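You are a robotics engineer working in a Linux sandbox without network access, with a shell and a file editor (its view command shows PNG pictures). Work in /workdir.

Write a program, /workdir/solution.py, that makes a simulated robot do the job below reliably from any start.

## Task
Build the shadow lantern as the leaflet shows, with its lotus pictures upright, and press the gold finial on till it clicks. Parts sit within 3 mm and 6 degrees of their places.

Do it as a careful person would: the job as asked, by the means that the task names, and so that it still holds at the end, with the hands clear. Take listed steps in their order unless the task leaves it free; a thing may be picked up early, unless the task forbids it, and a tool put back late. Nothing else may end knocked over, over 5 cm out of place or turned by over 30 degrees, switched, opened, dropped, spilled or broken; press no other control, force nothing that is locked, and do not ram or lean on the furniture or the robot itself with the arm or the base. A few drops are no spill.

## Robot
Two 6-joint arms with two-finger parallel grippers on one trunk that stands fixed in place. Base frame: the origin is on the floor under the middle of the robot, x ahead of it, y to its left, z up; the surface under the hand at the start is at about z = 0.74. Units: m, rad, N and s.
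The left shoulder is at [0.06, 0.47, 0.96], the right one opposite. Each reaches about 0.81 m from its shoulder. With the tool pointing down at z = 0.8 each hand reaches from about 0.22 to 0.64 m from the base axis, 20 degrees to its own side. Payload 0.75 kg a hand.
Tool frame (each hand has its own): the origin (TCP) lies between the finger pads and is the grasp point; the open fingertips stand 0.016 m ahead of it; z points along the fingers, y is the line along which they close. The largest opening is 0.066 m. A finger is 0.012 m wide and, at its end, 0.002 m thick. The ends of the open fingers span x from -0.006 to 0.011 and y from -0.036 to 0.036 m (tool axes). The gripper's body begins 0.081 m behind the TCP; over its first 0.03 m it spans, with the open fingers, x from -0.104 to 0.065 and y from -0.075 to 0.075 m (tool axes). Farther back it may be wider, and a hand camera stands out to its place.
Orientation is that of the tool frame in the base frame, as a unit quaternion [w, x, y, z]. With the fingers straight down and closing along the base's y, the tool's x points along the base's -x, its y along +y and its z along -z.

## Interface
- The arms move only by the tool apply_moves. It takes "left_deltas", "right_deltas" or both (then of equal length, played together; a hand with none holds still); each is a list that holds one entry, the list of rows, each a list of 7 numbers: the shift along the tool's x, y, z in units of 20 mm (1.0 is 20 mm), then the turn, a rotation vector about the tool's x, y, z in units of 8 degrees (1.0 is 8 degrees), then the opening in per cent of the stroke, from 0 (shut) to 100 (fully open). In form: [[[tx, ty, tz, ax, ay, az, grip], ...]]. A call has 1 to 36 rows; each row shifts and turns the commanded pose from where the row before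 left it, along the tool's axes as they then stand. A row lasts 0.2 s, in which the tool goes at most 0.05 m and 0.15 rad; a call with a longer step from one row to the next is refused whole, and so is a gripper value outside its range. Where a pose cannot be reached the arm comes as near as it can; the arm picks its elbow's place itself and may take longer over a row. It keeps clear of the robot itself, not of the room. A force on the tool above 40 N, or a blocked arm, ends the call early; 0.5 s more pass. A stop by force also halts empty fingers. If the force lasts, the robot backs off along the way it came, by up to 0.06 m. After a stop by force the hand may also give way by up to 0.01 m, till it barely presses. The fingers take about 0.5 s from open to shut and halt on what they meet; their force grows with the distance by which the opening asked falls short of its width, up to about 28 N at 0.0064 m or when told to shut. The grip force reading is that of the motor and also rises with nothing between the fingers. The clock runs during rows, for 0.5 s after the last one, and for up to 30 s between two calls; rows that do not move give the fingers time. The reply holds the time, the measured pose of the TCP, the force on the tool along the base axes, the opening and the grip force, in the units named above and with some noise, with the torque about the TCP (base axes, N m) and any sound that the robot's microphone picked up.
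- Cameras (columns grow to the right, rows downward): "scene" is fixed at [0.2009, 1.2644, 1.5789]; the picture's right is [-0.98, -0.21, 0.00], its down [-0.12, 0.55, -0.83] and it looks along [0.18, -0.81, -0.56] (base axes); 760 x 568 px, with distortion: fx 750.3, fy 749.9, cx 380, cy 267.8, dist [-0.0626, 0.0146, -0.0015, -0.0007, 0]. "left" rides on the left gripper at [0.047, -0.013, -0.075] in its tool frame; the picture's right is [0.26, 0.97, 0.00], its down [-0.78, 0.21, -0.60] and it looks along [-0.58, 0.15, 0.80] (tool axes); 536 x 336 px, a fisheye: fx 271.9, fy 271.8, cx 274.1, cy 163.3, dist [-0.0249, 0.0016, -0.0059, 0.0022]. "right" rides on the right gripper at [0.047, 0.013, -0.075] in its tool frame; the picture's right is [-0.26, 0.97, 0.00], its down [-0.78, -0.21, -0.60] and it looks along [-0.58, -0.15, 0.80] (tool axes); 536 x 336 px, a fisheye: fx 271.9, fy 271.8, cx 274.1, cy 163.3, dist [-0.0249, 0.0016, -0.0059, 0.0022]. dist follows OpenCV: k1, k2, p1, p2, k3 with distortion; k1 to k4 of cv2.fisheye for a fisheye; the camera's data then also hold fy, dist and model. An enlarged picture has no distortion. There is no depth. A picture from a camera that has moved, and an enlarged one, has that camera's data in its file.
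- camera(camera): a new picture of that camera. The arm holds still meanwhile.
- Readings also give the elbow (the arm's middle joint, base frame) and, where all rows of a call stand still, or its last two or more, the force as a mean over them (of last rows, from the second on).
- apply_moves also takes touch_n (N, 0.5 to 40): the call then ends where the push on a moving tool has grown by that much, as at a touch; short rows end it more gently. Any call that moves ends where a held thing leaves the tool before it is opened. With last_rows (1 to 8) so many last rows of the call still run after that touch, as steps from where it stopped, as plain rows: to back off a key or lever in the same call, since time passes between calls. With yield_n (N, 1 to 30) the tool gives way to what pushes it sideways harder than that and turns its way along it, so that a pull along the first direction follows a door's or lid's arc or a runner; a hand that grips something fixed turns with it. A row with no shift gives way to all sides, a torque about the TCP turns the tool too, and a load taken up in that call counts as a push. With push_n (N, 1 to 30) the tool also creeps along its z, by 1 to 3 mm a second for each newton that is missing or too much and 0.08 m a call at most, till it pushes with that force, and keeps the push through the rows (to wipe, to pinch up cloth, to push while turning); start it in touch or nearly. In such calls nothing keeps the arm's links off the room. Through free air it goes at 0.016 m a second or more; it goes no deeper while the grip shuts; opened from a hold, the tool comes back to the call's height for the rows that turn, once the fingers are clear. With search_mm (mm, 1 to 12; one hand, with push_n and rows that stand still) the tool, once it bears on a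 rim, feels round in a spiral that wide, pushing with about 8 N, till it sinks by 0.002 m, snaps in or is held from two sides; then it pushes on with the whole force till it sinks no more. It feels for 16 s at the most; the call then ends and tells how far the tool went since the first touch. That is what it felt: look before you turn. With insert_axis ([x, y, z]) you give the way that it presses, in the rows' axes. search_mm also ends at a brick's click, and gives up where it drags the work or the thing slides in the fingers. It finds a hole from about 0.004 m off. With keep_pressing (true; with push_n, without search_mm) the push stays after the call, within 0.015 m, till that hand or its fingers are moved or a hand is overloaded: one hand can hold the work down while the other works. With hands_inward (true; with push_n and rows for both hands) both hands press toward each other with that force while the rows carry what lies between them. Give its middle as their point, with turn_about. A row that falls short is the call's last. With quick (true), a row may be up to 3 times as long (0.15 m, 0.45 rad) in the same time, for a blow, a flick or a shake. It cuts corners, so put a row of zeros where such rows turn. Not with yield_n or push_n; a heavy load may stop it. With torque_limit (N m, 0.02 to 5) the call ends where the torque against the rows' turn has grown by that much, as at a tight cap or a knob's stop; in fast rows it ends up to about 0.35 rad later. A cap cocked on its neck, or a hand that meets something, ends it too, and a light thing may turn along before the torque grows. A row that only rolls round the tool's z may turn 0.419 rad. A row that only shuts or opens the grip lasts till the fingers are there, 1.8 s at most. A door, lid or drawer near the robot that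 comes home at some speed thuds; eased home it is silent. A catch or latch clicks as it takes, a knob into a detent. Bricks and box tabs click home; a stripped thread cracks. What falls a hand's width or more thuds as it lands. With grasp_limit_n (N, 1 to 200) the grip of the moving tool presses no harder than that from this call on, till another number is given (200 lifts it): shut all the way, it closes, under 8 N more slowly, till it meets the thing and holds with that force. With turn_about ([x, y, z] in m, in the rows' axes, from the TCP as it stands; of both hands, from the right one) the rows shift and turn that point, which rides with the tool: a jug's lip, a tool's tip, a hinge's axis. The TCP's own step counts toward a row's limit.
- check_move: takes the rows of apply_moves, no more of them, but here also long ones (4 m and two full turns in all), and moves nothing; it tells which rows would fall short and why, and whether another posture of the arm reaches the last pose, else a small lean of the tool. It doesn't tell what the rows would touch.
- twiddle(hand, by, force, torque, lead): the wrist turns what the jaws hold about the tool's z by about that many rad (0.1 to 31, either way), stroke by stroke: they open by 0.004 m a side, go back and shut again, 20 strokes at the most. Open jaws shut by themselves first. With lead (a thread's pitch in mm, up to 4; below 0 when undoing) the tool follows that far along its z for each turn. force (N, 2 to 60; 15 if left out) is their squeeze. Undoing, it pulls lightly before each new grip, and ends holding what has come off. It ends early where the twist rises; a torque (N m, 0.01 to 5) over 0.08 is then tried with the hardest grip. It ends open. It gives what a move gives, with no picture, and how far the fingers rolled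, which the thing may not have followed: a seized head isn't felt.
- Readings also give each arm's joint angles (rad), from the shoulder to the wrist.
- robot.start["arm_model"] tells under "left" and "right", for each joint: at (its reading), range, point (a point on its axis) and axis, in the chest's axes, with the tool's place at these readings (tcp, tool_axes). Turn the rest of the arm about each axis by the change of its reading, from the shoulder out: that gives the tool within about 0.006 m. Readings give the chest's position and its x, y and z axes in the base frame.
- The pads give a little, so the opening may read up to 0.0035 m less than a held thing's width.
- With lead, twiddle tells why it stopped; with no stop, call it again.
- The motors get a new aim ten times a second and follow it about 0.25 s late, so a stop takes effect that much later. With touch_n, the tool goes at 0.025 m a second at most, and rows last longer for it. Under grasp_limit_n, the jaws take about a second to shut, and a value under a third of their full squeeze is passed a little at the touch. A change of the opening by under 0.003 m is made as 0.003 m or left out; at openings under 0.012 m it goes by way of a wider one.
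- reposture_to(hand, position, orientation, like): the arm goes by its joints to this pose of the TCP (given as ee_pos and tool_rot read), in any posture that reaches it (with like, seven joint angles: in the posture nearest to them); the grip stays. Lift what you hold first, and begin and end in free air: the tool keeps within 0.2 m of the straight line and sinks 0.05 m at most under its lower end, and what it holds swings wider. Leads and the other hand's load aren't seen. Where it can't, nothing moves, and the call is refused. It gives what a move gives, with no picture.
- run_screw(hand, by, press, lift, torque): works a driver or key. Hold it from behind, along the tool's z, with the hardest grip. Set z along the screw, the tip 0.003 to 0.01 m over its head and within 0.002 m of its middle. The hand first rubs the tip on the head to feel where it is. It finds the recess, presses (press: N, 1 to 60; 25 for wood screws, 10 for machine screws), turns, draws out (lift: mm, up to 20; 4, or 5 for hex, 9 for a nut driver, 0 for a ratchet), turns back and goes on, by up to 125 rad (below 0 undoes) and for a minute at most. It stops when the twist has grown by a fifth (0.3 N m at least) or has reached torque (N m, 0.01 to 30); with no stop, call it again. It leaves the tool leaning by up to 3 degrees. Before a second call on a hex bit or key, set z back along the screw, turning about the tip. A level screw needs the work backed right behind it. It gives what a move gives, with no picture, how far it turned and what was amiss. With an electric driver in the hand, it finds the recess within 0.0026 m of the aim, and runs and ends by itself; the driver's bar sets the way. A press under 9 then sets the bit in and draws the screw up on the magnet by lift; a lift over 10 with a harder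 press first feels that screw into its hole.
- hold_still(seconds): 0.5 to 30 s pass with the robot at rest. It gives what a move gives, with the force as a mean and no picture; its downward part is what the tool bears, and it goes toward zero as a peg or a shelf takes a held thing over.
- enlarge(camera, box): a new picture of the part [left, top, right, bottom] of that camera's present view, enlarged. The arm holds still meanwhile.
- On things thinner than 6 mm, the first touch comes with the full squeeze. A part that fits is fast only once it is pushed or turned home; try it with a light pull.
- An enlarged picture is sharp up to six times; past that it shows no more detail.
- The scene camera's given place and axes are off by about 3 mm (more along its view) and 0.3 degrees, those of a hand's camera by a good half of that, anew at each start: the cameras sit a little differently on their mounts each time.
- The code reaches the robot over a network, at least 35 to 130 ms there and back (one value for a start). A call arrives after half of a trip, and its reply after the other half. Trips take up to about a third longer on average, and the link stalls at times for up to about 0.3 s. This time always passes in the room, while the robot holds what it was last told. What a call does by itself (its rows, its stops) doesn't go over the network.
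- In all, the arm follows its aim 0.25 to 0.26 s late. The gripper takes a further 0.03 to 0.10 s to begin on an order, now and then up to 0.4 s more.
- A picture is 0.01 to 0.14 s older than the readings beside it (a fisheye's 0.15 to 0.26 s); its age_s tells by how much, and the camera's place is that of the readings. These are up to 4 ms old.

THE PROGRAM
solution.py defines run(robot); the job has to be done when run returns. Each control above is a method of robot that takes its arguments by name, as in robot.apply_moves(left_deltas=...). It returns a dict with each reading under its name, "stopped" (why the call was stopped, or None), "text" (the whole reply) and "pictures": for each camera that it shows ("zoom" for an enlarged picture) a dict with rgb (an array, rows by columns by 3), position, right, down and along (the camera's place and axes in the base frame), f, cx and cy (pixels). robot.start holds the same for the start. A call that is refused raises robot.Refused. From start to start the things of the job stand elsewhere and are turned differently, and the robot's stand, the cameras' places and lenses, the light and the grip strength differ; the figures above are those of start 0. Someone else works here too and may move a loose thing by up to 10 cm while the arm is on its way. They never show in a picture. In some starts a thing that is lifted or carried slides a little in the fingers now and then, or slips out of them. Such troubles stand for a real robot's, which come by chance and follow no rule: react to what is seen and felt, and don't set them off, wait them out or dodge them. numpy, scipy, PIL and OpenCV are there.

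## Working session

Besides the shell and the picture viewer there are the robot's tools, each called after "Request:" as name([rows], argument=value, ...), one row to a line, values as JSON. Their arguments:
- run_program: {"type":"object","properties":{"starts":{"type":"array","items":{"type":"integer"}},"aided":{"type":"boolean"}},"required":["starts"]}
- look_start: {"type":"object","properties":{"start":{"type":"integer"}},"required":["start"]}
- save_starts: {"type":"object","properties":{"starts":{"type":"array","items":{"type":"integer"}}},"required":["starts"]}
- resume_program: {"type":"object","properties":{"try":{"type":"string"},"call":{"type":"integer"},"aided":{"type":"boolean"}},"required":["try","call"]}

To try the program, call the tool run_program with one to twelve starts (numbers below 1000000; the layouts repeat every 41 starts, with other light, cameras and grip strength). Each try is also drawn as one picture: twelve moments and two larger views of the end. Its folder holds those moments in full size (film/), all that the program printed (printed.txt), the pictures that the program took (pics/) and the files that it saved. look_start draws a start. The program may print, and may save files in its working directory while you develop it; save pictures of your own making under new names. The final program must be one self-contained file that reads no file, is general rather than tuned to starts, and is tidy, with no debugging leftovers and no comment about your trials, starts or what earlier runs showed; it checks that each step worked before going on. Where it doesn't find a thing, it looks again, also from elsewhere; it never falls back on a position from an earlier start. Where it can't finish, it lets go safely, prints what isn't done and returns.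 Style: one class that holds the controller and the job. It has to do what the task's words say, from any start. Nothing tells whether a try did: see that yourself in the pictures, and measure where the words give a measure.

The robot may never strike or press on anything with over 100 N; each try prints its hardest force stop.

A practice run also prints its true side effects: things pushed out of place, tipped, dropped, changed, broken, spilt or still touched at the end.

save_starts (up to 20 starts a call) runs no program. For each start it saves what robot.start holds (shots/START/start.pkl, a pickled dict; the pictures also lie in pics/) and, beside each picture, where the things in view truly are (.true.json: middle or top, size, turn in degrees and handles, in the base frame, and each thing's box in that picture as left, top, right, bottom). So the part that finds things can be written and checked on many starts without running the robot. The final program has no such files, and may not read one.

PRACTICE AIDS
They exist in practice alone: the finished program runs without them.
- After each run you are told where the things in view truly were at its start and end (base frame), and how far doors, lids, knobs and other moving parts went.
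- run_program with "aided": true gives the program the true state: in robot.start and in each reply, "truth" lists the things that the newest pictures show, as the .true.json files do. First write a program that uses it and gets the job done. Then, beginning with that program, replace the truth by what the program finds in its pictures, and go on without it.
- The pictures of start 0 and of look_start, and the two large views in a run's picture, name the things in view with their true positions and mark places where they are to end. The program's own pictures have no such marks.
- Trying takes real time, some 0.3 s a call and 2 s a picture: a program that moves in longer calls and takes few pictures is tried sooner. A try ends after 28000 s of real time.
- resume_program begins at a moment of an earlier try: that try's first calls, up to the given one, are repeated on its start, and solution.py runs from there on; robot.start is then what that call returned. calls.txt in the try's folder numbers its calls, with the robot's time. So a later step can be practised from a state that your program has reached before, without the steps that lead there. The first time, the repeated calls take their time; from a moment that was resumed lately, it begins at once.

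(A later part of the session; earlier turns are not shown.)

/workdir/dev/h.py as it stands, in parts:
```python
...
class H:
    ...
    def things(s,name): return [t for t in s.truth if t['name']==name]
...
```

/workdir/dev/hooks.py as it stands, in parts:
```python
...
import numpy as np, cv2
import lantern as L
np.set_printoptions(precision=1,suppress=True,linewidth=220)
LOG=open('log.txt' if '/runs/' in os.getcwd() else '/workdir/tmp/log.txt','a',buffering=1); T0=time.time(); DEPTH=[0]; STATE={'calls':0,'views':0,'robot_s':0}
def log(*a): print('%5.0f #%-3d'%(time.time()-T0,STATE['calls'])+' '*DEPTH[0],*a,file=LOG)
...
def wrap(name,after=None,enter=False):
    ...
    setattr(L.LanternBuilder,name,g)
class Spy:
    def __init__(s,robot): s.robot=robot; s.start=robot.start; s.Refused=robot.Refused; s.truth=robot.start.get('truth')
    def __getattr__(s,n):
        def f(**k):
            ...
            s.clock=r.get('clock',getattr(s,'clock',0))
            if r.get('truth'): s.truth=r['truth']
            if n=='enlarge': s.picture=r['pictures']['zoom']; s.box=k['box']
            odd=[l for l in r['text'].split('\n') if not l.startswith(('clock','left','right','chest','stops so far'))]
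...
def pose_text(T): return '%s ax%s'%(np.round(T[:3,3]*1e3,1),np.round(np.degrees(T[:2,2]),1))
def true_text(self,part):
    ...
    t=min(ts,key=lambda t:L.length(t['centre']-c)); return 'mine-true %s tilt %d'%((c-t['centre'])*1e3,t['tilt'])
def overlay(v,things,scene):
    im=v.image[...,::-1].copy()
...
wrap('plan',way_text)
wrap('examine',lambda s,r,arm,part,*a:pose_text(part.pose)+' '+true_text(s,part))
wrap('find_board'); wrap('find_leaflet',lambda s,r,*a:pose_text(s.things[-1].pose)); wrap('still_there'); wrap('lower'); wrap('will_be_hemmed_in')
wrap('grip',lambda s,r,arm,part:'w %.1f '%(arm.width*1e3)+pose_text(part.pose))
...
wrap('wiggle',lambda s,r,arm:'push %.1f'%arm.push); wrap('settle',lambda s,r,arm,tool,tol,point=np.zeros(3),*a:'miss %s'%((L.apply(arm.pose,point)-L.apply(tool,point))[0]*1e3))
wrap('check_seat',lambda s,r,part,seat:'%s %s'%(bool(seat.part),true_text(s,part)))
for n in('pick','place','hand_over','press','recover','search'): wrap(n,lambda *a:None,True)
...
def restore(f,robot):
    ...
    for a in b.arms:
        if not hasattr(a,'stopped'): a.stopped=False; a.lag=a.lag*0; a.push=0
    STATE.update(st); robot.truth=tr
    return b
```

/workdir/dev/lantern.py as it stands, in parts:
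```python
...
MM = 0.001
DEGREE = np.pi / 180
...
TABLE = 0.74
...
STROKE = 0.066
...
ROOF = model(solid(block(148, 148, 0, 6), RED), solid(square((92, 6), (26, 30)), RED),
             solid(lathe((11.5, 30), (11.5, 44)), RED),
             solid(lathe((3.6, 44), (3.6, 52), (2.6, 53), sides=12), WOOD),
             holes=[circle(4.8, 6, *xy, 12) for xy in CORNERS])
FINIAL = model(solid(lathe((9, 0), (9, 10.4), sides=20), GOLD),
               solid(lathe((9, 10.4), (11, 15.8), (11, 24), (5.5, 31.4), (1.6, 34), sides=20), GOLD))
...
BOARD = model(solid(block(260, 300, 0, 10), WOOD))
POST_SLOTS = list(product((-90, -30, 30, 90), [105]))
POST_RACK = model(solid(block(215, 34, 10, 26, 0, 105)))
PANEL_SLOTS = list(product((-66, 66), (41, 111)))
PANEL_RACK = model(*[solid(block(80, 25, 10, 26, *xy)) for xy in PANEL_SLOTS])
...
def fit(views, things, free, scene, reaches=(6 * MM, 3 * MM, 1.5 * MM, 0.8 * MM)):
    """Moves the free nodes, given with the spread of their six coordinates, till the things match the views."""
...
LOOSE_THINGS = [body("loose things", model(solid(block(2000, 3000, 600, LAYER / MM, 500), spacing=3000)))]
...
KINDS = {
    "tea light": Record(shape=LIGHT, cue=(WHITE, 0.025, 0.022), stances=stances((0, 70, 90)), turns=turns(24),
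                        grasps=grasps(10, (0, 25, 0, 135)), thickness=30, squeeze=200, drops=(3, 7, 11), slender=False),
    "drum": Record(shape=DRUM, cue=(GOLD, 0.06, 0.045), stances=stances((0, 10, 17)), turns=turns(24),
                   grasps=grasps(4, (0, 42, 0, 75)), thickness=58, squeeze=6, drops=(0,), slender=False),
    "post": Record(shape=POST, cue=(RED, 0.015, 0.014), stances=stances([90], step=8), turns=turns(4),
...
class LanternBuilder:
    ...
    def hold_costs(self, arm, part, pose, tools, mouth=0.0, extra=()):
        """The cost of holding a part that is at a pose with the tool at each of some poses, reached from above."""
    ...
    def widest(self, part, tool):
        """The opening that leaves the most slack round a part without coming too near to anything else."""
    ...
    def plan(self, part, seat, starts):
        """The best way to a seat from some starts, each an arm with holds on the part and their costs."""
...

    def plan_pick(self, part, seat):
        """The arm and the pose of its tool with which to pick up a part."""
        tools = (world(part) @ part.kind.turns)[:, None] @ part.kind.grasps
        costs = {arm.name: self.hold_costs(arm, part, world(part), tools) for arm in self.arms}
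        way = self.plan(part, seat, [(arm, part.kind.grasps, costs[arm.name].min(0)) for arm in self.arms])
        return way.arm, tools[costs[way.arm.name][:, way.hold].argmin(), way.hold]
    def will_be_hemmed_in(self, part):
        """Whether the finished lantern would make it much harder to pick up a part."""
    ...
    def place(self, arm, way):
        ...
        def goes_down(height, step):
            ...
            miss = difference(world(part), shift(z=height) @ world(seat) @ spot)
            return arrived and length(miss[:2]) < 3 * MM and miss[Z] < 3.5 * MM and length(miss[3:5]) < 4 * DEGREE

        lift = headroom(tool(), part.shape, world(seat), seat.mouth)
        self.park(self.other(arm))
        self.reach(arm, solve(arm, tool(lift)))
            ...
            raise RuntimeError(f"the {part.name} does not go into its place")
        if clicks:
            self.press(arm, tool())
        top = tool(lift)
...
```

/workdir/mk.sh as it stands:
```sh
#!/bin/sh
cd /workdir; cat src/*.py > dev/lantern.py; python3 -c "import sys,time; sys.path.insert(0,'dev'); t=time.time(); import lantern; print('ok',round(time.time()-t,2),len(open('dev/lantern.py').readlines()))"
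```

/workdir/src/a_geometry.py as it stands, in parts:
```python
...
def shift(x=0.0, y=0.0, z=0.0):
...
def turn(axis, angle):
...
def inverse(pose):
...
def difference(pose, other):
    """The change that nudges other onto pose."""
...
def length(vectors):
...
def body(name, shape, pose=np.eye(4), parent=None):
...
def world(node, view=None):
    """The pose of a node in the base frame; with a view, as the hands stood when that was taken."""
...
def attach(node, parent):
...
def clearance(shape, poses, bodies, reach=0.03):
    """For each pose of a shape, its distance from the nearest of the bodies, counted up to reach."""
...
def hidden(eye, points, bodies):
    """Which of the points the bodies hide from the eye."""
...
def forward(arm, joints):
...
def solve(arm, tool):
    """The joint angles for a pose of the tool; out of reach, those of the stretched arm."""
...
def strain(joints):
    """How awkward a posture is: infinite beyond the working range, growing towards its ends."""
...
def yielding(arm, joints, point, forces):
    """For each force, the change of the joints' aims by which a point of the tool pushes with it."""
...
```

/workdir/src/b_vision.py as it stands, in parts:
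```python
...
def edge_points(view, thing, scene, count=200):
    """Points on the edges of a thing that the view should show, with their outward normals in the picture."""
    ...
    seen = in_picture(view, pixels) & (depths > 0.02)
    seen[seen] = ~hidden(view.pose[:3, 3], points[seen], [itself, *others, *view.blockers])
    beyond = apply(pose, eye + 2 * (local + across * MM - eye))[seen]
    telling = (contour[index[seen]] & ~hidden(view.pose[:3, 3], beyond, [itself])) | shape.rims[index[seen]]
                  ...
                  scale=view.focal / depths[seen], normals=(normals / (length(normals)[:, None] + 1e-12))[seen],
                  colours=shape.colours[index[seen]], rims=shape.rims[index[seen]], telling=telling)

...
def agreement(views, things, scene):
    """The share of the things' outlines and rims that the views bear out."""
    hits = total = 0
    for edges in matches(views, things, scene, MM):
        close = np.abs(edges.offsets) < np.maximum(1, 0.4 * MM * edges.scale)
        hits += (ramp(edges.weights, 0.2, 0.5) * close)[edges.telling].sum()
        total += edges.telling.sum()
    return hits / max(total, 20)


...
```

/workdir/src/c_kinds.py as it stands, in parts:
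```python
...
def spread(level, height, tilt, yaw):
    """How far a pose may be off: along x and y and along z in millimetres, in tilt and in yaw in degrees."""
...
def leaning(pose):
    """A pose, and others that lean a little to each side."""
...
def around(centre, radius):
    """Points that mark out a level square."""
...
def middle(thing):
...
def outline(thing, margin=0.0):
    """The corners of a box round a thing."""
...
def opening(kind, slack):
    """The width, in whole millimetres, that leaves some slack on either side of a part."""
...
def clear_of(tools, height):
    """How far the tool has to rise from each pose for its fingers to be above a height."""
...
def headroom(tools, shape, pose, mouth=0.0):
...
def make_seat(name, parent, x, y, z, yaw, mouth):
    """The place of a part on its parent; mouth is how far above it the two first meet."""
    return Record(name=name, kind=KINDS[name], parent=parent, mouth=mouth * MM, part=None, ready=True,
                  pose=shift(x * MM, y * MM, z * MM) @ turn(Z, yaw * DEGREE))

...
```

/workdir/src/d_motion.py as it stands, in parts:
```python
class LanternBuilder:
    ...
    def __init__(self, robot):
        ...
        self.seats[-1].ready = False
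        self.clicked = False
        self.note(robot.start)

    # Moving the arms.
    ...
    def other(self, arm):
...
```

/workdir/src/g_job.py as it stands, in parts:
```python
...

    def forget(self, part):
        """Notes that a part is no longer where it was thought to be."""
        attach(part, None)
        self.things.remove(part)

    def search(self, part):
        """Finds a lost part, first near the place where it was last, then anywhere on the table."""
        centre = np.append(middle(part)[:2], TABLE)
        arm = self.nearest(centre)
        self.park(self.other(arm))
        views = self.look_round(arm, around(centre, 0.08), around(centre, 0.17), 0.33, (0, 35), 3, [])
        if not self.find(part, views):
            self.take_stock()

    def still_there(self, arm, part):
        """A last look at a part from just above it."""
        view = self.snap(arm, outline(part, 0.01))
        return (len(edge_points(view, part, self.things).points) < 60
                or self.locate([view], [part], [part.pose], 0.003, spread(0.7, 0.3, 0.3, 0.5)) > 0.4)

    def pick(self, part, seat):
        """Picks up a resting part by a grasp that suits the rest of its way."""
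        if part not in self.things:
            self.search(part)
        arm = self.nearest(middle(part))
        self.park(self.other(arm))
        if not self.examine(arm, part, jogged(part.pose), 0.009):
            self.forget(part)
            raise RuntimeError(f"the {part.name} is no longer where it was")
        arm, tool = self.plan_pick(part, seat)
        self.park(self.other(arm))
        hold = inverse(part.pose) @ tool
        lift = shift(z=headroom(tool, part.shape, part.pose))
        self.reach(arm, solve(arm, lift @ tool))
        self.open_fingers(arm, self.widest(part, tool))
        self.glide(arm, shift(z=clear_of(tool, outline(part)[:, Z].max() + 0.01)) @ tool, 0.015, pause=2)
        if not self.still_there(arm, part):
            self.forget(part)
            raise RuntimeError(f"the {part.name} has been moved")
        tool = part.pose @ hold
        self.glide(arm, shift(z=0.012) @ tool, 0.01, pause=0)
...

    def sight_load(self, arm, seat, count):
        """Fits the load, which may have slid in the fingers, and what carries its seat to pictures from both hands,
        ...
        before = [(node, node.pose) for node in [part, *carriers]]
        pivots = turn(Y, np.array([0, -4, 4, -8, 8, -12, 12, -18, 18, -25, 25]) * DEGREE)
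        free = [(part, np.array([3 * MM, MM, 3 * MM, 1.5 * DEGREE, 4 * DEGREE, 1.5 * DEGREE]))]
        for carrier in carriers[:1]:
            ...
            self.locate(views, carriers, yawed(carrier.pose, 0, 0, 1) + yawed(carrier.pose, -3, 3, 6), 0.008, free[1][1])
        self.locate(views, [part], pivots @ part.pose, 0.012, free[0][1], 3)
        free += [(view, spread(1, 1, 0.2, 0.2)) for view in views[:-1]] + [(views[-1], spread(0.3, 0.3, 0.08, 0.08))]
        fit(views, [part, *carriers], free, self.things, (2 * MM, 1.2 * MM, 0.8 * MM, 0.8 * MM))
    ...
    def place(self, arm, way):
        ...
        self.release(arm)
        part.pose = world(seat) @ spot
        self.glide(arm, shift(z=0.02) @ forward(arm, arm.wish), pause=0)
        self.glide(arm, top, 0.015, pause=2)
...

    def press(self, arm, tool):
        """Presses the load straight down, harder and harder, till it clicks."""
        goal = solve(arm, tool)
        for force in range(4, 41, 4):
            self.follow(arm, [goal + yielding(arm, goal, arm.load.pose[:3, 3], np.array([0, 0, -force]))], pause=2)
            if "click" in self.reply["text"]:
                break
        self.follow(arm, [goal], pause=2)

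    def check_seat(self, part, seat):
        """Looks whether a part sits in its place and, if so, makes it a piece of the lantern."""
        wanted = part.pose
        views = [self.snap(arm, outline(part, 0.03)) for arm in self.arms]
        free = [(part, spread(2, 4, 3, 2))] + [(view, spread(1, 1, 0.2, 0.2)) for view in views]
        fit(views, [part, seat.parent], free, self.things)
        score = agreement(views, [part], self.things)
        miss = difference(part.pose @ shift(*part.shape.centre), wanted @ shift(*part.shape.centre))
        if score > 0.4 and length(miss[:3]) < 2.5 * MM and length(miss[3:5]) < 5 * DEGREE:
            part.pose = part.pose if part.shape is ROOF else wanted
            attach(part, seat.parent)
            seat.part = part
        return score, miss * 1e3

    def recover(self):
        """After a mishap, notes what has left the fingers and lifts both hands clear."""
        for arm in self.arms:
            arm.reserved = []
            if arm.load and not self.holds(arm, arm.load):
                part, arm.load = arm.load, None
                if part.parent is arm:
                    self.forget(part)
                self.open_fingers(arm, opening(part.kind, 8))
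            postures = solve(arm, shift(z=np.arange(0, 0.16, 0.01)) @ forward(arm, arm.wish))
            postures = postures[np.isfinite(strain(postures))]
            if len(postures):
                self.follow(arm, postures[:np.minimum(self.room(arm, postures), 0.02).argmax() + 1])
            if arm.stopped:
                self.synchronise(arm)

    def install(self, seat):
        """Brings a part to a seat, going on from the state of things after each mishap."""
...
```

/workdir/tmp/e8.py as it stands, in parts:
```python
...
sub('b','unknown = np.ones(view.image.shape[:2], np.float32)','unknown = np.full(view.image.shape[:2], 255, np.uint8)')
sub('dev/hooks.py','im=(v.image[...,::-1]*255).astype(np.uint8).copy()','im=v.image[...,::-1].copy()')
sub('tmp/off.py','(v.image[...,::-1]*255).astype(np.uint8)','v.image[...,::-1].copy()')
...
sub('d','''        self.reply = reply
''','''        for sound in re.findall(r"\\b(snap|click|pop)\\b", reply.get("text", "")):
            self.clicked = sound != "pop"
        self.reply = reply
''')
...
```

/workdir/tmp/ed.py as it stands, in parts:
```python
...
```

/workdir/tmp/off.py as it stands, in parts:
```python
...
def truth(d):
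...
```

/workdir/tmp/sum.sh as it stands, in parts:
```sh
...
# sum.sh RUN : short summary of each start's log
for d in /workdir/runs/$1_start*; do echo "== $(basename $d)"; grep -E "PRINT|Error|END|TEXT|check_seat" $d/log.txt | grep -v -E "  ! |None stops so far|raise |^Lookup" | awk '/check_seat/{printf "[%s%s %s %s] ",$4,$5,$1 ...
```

```bash
cd /workdir/tmp; cat > e9.py <<'E'
from ed import *
sub('b','''    seen[seen] = ~hidden(view.pose[:3, 3], points[seen], [itself, *others, *view.blockers])
''','''    expected = (seen & contour[index]).sum()
    seen[seen] = ~hidden(view.pose[:3, 3], points[seen], [itself, *others, *view.blockers])
''')
sub('b','colours=shape.colours[index[seen]], rims=shape.rims[index[seen]], telling=telling)','''colours=shape.colours[index[seen]], rims=shape.rims[index[seen]], telling=telling,
                  expected=expected)''')
sub('b','''    hits = total = 0
''','''    hits = total = expected = 0
''')
sub('b','''        total += edges.telling.sum()
    return hits / max(total, 20)''','''        total += edges.telling.sum()
        expected += edges.expected
    return hits / max(total, 0.3 * expected, 20)''')

sub('f','''    def plan_pick(self, part, seat):
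        """The arm and the pose of its tool with which to pick up a part."""
        tools = (world(part) @ part.kind.turns)[:, None] @ part.kind.grasps
        costs = {arm.name: self.hold_costs(arm, part, world(part), tools) for arm in self.arms}
''','''    def way_out(self, part):
        """How far a part has to rise to be clear of all that stands close round it."""
        rises = np.arange(0, 0.15, 0.01)
        gaps = clearance(part.shape, shift(z=rises) @ world(part), self.obstacles(part))
        return rises[gaps < 4 * MM].max(initial=0)

    def plan_pick(self, part, seat):
        """The arm and the pose of its tool with which to pick up a part."""
        tools = (world(part) @ part.kind.turns)[:, None] @ part.kind.grasps
        costs = {arm.name: self.hold_costs(arm, part, world(part), tools, self.way_out(part)) for arm in self.arms}
''')
cut('g','    def forget(','    def sight_load(','''    def forget(self, part):
        """Notes that a part is no longer where it was thought to be."""
        attach(part, None)
        if part in self.things:
            self.things.remove(part)

    def search(self, part):
        """Finds a lost part: in its rack, near the place where it was last, or anywhere on the table."""
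        if part.parent is not None:
            self.relocate(part.parent)
            if self.examine(part, leaning(part.pose), 0.012):
                return
        centre = np.append(middle(part)[:2], TABLE)
        self.keep_out = LOOSE_THINGS + [body("trace", part.shape, world(part))] * (part in self.things)
        self.forget(part)
        arm = self.nearest(centre)
        self.park(self.other(arm))
        views = self.look_round(arm, around(centre, 0.08), around(centre, 0.17), 0.33, (0, 35), 3, [])
        if not self.find(part, views):
            self.take_stock()
        self.keep_out = LOOSE_THINGS

    def still_there(self, arm, part):
        """A last look at a part from just above it."""
        view = self.snap(arm, outline(part, 0.01))
        return (edge_points(view, part, self.things).telling.sum() < 60
                or self.locate([view], [part], [part.pose], 0.003, spread(0.7, 0.3, 0.3, 0.5)) > 0.35)

    def pick(self, part, seat):
        """Picks up a resting part by a grasp that suits the rest of its way."""
        arm, tool = self.plan_pick(part, seat)
        self.park(self.other(arm))
        hold = inverse(world(part)) @ tool
        lift = shift(z=headroom(tool, part.shape, world(part), self.way_out(part)))
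        self.reach(arm, solve(arm, lift @ tool))
        self.open_fingers(arm, self.widest(part, tool))
        self.glide(arm, shift(z=clear_of(tool, outline(part)[:, Z].max() + 0.01)) @ tool, 0.015, pause=3)
        if not self.still_there(arm, part):
            raise RuntimeError(f"the {part.name} has been moved")
        tool = world(part) @ hold
        self.glide(arm, shift(z=0.012) @ tool, 0.01, pause=0)
        self.settle(arm, tool, shift(z=0.012) @ tool)
        self.grip(arm, part)
        self.glide(arm, shift(z=0.02) @ tool, pause=0)
        self.glide(arm, lift @ tool, 0.015, pause=0)

''')
sub('g','''        pivots = turn(Y, np.array([0, -4, 4, -8, 8, -12, 12, -18, 18, -25, 25]) * DEGREE)
''','')
sub('g','''        self.locate(views, [part], pivots @ part.pose, 0.012, free[0][1], 3)
''','''        for most, radius in (20, 0.012), (100, 0.03):
            pivots = turn(Y, np.array(sorted(range(-most, most + 1, 4), key=abs)) * DEGREE)
            if self.locate(views, [part], pivots @ before[0][1], radius, free[0][1], 4) > 0.6:
                break
''')
sub('g','''        part.pose = world(seat) @ spot
        self.glide''','''        part.pose = world(seat) @ spot
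        self.glide''')
cut('g','    def press(',None,'''    def press(self, arm, tool):
        """Presses the load straight down, harder and harder, till it clicks."""
        goal = solve(arm, tool)
        for force in range(4, 33, 4):
            if not self.clicked:
                self.follow(arm, [goal + yielding(arm, goal, arm.load.pose[:3, 3], np.array([0, 0, -force]))], pause=2)
        self.follow(arm, [goal], pause=2)
        if not self.clicked:
            raise RuntimeError(f"the {arm.load.name} does not click")

    def check_seat(self, part, seat):
        """Looks whether a part sits in its place, from new sides if in doubt, and makes it a piece of the lantern."""
        trial = body(part.name, part.shape, seat.pose, seat.parent)
        known, self.things = self.things, [thing for thing in self.things if thing is not part]
        frame = outline(trial, 0.04)
        views = [self.snap(arm, frame) for arm in self.arms]
        for again in True, False:
            fit(views, [seat.parent], [(view, spread(1.5, 1.5, 0.3, 0.3)) for view in views], self.things + [trial])
            score = self.locate(views, [trial], [seat.pose], 0.006, spread(1.5, 2.5, 2, 2), 1)
            miss = difference(trial.pose @ shift(*part.shape.centre), seat.pose @ shift(*part.shape.centre))
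            if score > 0.45 and length(miss[:3]) < 3 * MM and length(miss[3:5]) < 5 * DEGREE:
                part.pose, part.parent, seat.part = trial.pose if part.shape is ROOF else seat.pose, seat.parent, part
                known = self.things + [part]
                break
            if again:
                trial.pose, arm = seat.pose, self.nearest(middle(trial))
                self.things.append(trial)
                self.park(self.other(arm))
                views = self.look_round(arm, outline(trial), frame, 0.17 + part.shape.radius, (20, 70), 3, [trial])
                self.things.remove(trial)
        self.things = known

    def recover(self):
        """After a mishap, lifts both hands clear, notes what has left the fingers and looks where the base is."""
        for arm in self.arms:
            arm.reserved = []
            postures = solve(arm, shift(z=np.arange(0, 0.16, 0.01)) @ forward(arm, arm.wish))
            postures = postures[np.isfinite(strain(postures))]
            if arm.load and not self.holds(arm, arm.load):
                self.let_slip(arm)
            if len(postures):
                self.follow(arm, postures[:np.minimum(self.room(arm, postures), 0.02).argmax() + 1], pause=3)
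            if arm.load and not self.holds(arm, arm.load):
                self.let_slip(arm)
            if arm.stopped:
                self.synchronise(arm)
        self.relocate(self.base)

    def let_slip(self, arm):
        part, arm.load = arm.load, None
        if part.parent is arm:
            self.forget(part)
        self.open_fingers(arm, opening(part.kind, 8))

    def advance(self, part, seat):
        """Takes a part one step nearer to its seat; tells whether it has arrived."""
        if part.parent not in self.arms:
            if seat.ready and length((middle(part) - middle(seat))[:2]) < 0.02:
                self.check_seat(part, seat)
                if seat.part:
                    return True
            if part not in self.things or not self.examine(part, leaning(part.pose), 0.009):
                self.search(part)
            self.pick(part, seat)
        arm = part.parent
        way = self.plan(part, seat, [(arm, inverse(part.pose)[None], np.zeros(1))])
        if way.seat is None:
            self.hand_over(arm, way)
        else:
            self.place(arm, way)
        return not seat.ready

    def install(self, seat):
        """Brings a part to a seat, going on from the state of things after each mishap."""
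        placed = [other.part for other in self.seats]
        part = min((part for part in self.parts if part.kind is seat.kind and part not in placed),
                   key=lambda part: length(middle(part) - self.nearest(middle(part)).shoulder))
        troubled = False
        for _ in range(9):
            try:
                if troubled:
                    self.recover()
                troubled = False
                if self.advance(part, seat):
                    return
            except RuntimeError as mishap:
                print(f"Trying again, since {mishap}.")
                troubled = True
        raise LookupError(f"the {part.name} could not be put in its place")

    def build(self):
        """Fills the seats in the leaflet's order; of equal ones, that farthest from the arms comes first."""
        def rank(seat):
            point = world(seat)[:3, 3]
            return list(KINDS).index(seat.name), -length(point - self.nearest(point).shoulder)

        roof, top = self.seats[-2:]
        for seat in sorted(self.seats, key=rank):
            if seat.name == "post" and self.will_be_hemmed_in(self.parts[-1]):
                self.install(top)
            if seat is top and not top.ready:
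                top.parent, top.pose, top.ready = roof.part, inverse(roof.pose) @ top.pose, True
            if not seat.part:
                self.install(seat)

    def run(self):
        for arm in self.arms:
            self.synchronise(arm)
        self.calibrate()
        self.take_stock()
        self.build()
        for arm in self.arms:
            self.park(arm)


def run(robot):
    LanternBuilder(robot).run()
''')
sub('c','''    return Record(name=name, kind=KINDS[name], parent=parent, mouth=mouth * MM, part=None, ready=True,
                  pose=''','''    return Record(name=name, kind=KINDS[name], shape=KINDS[name].shape, parent=parent, mouth=mouth * MM, part=None,
                  ready=True, pose=''')
# hooks
sub('dev/hooks.py',"wrap('examine',lambda s,r,arm,part,*a:pose_text(part.pose)+' '+true_text(s,part))","wrap('examine',lambda s,r,part,*a:pose_text(world(part))+' '+true_text(s,part))\nwrap('relocate',lambda s,r,t:pose_text(t.pose)+' yaw %.1f'%np.degrees(np.arctan2(*t.pose[[1,0],0]))); wrap('gather_sightings')")
sub('dev/hooks.py',"import lantern as L\n","import lantern as L\nfrom lantern import world\n")
sub('dev/hooks.py',"wrap('find_board'); wrap('find_leaflet',lambda s,r,*a:pose_text(s.things[-1].pose))","wrap('find_board',lambda s,r,v,k,*a:str([(t.name,pose_text(t.pose)) for t in s.things if t.name==k+' board'])); wrap('find_leaflet',lambda s,r,*a:s.things[-1].name+pose_text(s.things[-1].pose))")
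sub('dev/hooks.py',"""            if r.get('truth'): s.truth=r['truth']
""","""            if r.get('truth'): s.truth=r['truth']; watch(r['truth'])
""")
sub('dev/hooks.py',"class Spy:","""SEEN={}
def watch(truth):
    for t in truth:
        if t['name']=='lantern base' or 'board' in t['name'] or 'leaflet' in t['name']:
            c=np.array(t['centre']); p=SEEN.setdefault(t['name'],(c,t['yaw']))
            if np.abs(c-p[0]).max()>.0035 or abs(t['yaw']-p[1])>2.5: log('MOVED',t['name'],(c-p[0])*1e3,t['yaw']-p[1]); SEEN[t['name']]=(c,t['yaw'])
class Spy:""")
sub('dev/hooks.py',"        if not hasattr(a,'stopped'): a.stopped=False; a.lag=a.lag*0; a.push=0\n","        pass\n")
sub('dev/hooks.py',"wrap('check_seat',lambda s,r,part,seat:'%s %s'%(bool(seat.part),true_text(s,part)))","wrap('check_seat',lambda s,r,part,seat:'%s %s %s'%(bool(seat.part),seated_text(s,part),true_text(s,part)))")
sub('dev/hooks.py',"def overlay(","""def seated_text(self,part):
    T=self.robot.truth or []; b=[t for t in T if t['name']=='lantern base']; c=L.middle(part); ts=[t for t in T if part.name[:-2] in t['name'] and 'board' not in t['name']]
    if not b or not ts: return ''
    t=min(ts,key=lambda t:L.length(t['centre']-c)); return 'TRUEREL%s'%((np.array(t['centre'])-[*b[0]['centre'][:2],.74])@L.turn(2,np.radians(b[0]['yaw']))[:3,:3]*1e3)
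def overlay(""")
E
python3 e9.py; ../mk.sh; sed -i 's/PRINT|Error|END|TEXT|check_seat/PRINT|Error|END|TEXT|MOVED|check_seat/' sum.sh; sed -n '/def sight_load/,/def hand_over/p' ../src/g_job.py
```

```text
ok 0.31 1582
    def sight_load(self, arm, seat, count):
        """Fits the load, which may have slid in the fingers, and what carries its seat to pictures from both hands,
        the other of which looks from so many new sides; tells whether they were seen clearly."""
        part, watcher = arm.load, self.other(arm)
        carriers = [seat.parent] if seat and seat.parent else []
        carriers += [thing for thing in self.things if thing.shape is POST and thing.parent in carriers]
        focus = outline(part)[::2] if seat else outline(part)
        if carriers:
            focus = np.vstack([focus, outline(body("mouth", part.shape, shift(z=seat.mouth) @ world(seat)))[::2]])
        frame = np.vstack([outline(part, 0.01), around(focus.mean(0) - [0, 0, 0.02], 0.05)])
        views = self.look_round(watcher, focus, frame, 0.17 + part.shape.radius, (45, 85), count, [part, *carriers])
        views = [*(views or [self.snap(watcher, frame)]), self.snap(arm, frame)]
        before = [(node, node.pose) for node in [part, *carriers]]
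        free = [(part, np.array([3 * MM, MM, 3 * MM, 1.5 * DEGREE, 4 * DEGREE, 1.5 * DEGREE]))]
        for carrier in carriers[:1]:
            free.append((carrier, spread(2, 0.01, 0.001, 1.5) if carrier is self.base else spread(1.5, 0.7, 0.4, 1.5)))
            self.locate(views, carriers, yawed(carrier.pose, 0, 0, 1) + yawed(carrier.pose, -3, 3, 6), 0.008, free[1][1])
        for most, radius in (20, 0.012), (100, 0.03):
            pivots = turn(Y, np.array(sorted(range(-most, most + 1, 4), key=abs)) * DEGREE)
            if self.locate(views, [part], pivots @ before[0][1], radius, free[0][1], 4) > 0.6:
                break
        free += [(view, spread(1, 1, 0.2, 0.2)) for view in views[:-1]] + [(views[-1], spread(0.3, 0.3, 0.08, 0.08))]
        fit(views, [part, *carriers], free, self.things, (2 * MM, 1.2 * MM, 0.8 * MM, 0.8 * MM))
        if all(agreement(views, things, self.things) > 0.45 for things in ([part], carriers) if things):
            return True
        for node, pose in before:
            node.pose = pose
        return False

    def hand_over(self, giver, way):
```

```bash
cd /workdir/tmp; cat > e10.py <<'E'
from ed import *
cut('g','    def check_seat(','    def advance(','''    def check_seat(self, part, seat):
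        """Looks whether a part sits in its place, from new sides if in doubt, and makes it a piece of the lantern."""
        part.pose, part.parent = seat.pose, seat.parent
        if part not in self.things:
            self.things.append(part)
        frame, centre = outline(part, 0.04), shift(*part.shape.centre)
        for first in True, False:
            if first:
                views = [self.snap(arm, frame) for arm in self.arms]
            else:
                arm = self.nearest(middle(part))
                self.park(self.other(arm))
                views = self.look_round(arm, outline(part), frame, 0.17 + part.shape.radius, (20, 70), 3, [part])
            fit(views, [seat.parent], [(view, spread(1.5, 1.5, 0.3, 0.3)) for view in views], self.things)
            score = self.locate(views, [part], [seat.pose], 0.006, spread(1.5, 2.5, 2, 2), 1)
            seen, part.pose = part.pose, seat.pose
            miss = difference(seen @ centre, seat.pose @ centre)
            if score > 0.45 and length(miss[:3]) < 3 * MM and length(miss[3:5]) < 5 * DEGREE:
                part.pose, seat.part = seen if part.shape is ROOF else seat.pose, part
                return True
        attach(part, None)
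        return False

    def recover(self):
        """After a mishap, notes what has left the fingers, lifts both hands clear and looks where the base is."""
        for arm in self.arms:
            arm.reserved = []
            self.follow(arm, [], pause=3)
            if arm.load and not self.holds(arm, arm.load):
                self.forget(arm.load)
                arm.load = None
            if not arm.load and not arm.grip:
                self.open_fingers(arm, min(arm.width + 0.012, STROKE) / MM)
            postures = solve(arm, shift(z=np.arange(0, 0.16, 0.01)) @ forward(arm, arm.wish))
            postures = postures[np.isfinite(strain(postures))]
            if len(postures):
                self.follow(arm, postures[:np.minimum(self.room(arm, postures), 0.02).argmax() + 1])
            if arm.stopped:
                self.synchronise(arm)
        self.relocate(self.base)

''')
sub('g','''            if seat.ready and length((middle(part) - middle(seat))[:2]) < 0.02:
                self.check_seat(part, seat)
                if seat.part:
                    return True
''','''            over_seat = seat.ready and length((middle(part) - middle(seat))[:2]) < 0.02
            if over_seat and (self.clicked or part.shape is not FINIAL) and self.check_seat(part, seat):
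                return True
''')
sub('g','''        if clicks:
            self.press(arm, tool())''','''        if clicks:
            self.press(arm, tool())''')
sub('g','''        lift = headroom(tool(), part.shape, world(seat), seat.mouth)
''','''        self.clicked = False
        lift = headroom(tool(), part.shape, world(seat), seat.mouth)
''')
sub('g','''            return arrived and length(miss[:2])''','''            return self.clicked or arrived and length(miss[:2])''')
sub('d','''        for sound in re.findall(r"\\b(snap|click|pop)\\b", reply.get("text", "")):
            self.clicked = sound != "pop"
''','''        for sound in re.findall(r"\\b(snap|click|pop)\\b", reply.get("text", "")):
            self.clicked = sound != "pop" and self.seats[-1].ready
''')
sub('dev/hooks.py',"""lambda s,r,part,seat:'%s %s %s'%(bool(seat.part),seated_text""","""lambda s,r,part,seat:'%s %s'%(seated_text""")
E
python3 e10.py; ../mk.sh; cat > sum.sh <<'E'
#!/bin/sh
# sum.sh RUN : short summary of each start's log
for d in /workdir/runs/$1_start*; do echo "== $(basename $d)"; grep -E "PRINT|Error|END|TEXT|MOVED|check_seat" $d/log.txt | grep -v -E "  ! |None stops so far|raise |^Lookup" | awk '/check_seat/{printf "%s%s ",substr($4,1,2),($0~/ True /)?"":"-BAD@"$2; next}{printf "\n%s\n",substr($0,1,150)}' | grep -v '^$'; done
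E
python3 - <<'E'
import pickle
s=pickle.load(open('/workdir/shots/0/start.pkl','rb')); print(s.keys()); print(s.get('text','')[:300])
E
cat > /workdir/tmp/a7.py <<'E'
from off import *
for n in (0,2,3,4,5,6):
    d='/workdir/runs/031_start%d'%n; b=builder(); B,T=truth(d); V=[load(d,i,b) for i in range(14,34)]; b.base.pose=B; b.things=[b.base]; SC=[]; loc=b.locate
    def l2(*a,**k): r=loc(*a,**k); SC.append('%.2f'%r); return r
    b.locate=l2; t0=time.process_time(); b.find_leaflet(V)
    for k,r,s in(('post',POST_RACK,POST_SLOTS),('panel',PANEL_RACK,PANEL_SLOTS)): SC.append('|'); b.find_board(V,k,r,s)
    print(n,*SC,[(t.name,(t.pose[:2,3]-[x['at'] for x in T if t.name in x['name']][0][:2])*1e3) for t in b.things if t.shape is BOARD],'%.1f'%(time.process_time()-t0))
E
python3 a7.py
```

```text
ok 0.29 1579
dict_keys(['stopped', 'text', 'clock', 'left_ee_pos', 'left_tool_rot', 'left_contact_force', 'left_moment', 'left_width', 'left_grip_force', 'left_joint angles', 'left_elbow', 'right_ee_pos', 'right_tool_rot', 'right_contact_force', 'right_moment', 'right_width', 'right_grip_force', 'right_joint angles', 'right_elbow', 'chest position', 'chest axes', 'pictures', 'arm_model'])
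clock: 0.0
left_ee_pos: [0.4198, 0.2428, 0.9906]
left_tool_rot: [-0.01, 0.002, 1.0, 0.005]
left_contact_force: [-1.2, -0.3, 0.1]
left_moment: [0.02, 0.01, -0.01]
left_width: 0.066
left_grip_force: 0.2
left_joint angles: [0.562, 0.255, 0.0, 1.466, 0.002, 1.443, 0.559]
left_elbow: [0.1729, 0.3991, 1.2
0 0.73 0.76 | 0.28 0.81 0.30 | 0.71 0.14 [('post board', array([0.2, 2.6])), ('panel board', array([ 1.5, -0.1]))] 7.1
2 0.79 0.78 | 0.26 0.76 0.06 | 0.73 0.01 [('post board', array([2.2, 1.2])), ('panel board', array([-0.7,  0.1]))] 8.0
3 0.69 0.64 | 0.29 0.76 0.00 | 0.73 0.10 [('post board', array([-2.6, -0.4])), ('panel board', array([ 3.1, -0.2]))] 7.5
4 0.91 0.87 | 0.31 0.83 0.10 | 0.78 0.09 [('post board', array([-0.5,  1.5])), ('panel board', array([-0.3,  0.2]))] 7.7Traceback (most recent call last):
  File "/workdir/tmp/a7.py", line 7, in <module>
    print(n,*SC,[(t.name,(t.pose[:2,3]-[x['at'] for x in T if t.name in x['name']][0][:2])*1e3) for t in b.things if t.shape is BOARD],'%.1f'%(time.process_time()-t0))
                                       ~~~~~~~~~~~~~~~~~~~~~~~~~~~~~~~~~~~~~~~~~~~^^^
IndexError: list index out of range
```

```bash
cd /workdir && cat solution.py && cat mk.sh && wc -l src/*.py dev/*.py && cat tmp/sum.sh && ls runs | tail -20 && free -m && nproc && df -h . | tail -1
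```

```text
import sys; sys.path.insert(0,'/workdir/dev')
import hooks
def run(robot): hooks.run(robot)
#!/bin/sh
cd /workdir; cat src/*.py > dev/lantern.py; python3 -c "import sys,time; sys.path.insert(0,'dev'); t=time.time(); import lantern; print('ok',round(time.time()-t,2),len(open('dev/lantern.py').readlines()))"
   346 src/a_geometry.py
   193 src/b_vision.py
   166 src/c_kinds.py
   311 src/d_motion.py
   185 src/e_survey.py
   128 src/f_plan.py
   250 src/g_job.py
    29 dev/dims.py
   140 dev/h.py
   157 dev/hooks.py
    64 dev/kin.py
  1579 dev/lantern.py
   133 dev/vis.py
    29 dev/x1.py
  3710 total
#!/bin/sh
# sum.sh RUN : short summary of each start's log
for d in /workdir/runs/$1_start*; do echo "== $(basename $d)"; grep -E "PRINT|Error|END|TEXT|MOVED|check_seat" $d/log.txt | grep -v -E "  ! |None stops so far|raise |^Lookup" | awk '/check_seat/{printf "%s%s ",substr($4,1,2),($0~/ True /)?"":"-BAD@"$2; next}{printf "\n%s\n",substr($0,1,150)}' | grep -v '^$'; done
022_start19
022_start2
022_start25
022_start8
023_start0
023_start2
023_start4
024_start0
025_start0
026_start0
027_start0
028_start0
029_start0
030_start0
031_start0
031_start2
031_start3
031_start4
031_start5
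031_start6
               total        used        free      shared  buff/cache   available
Mem:            3984         297        3765          13          91        3687
Swap:              0           0           0
2
/dev/vda        252G  4.5G   77G   6% /
```

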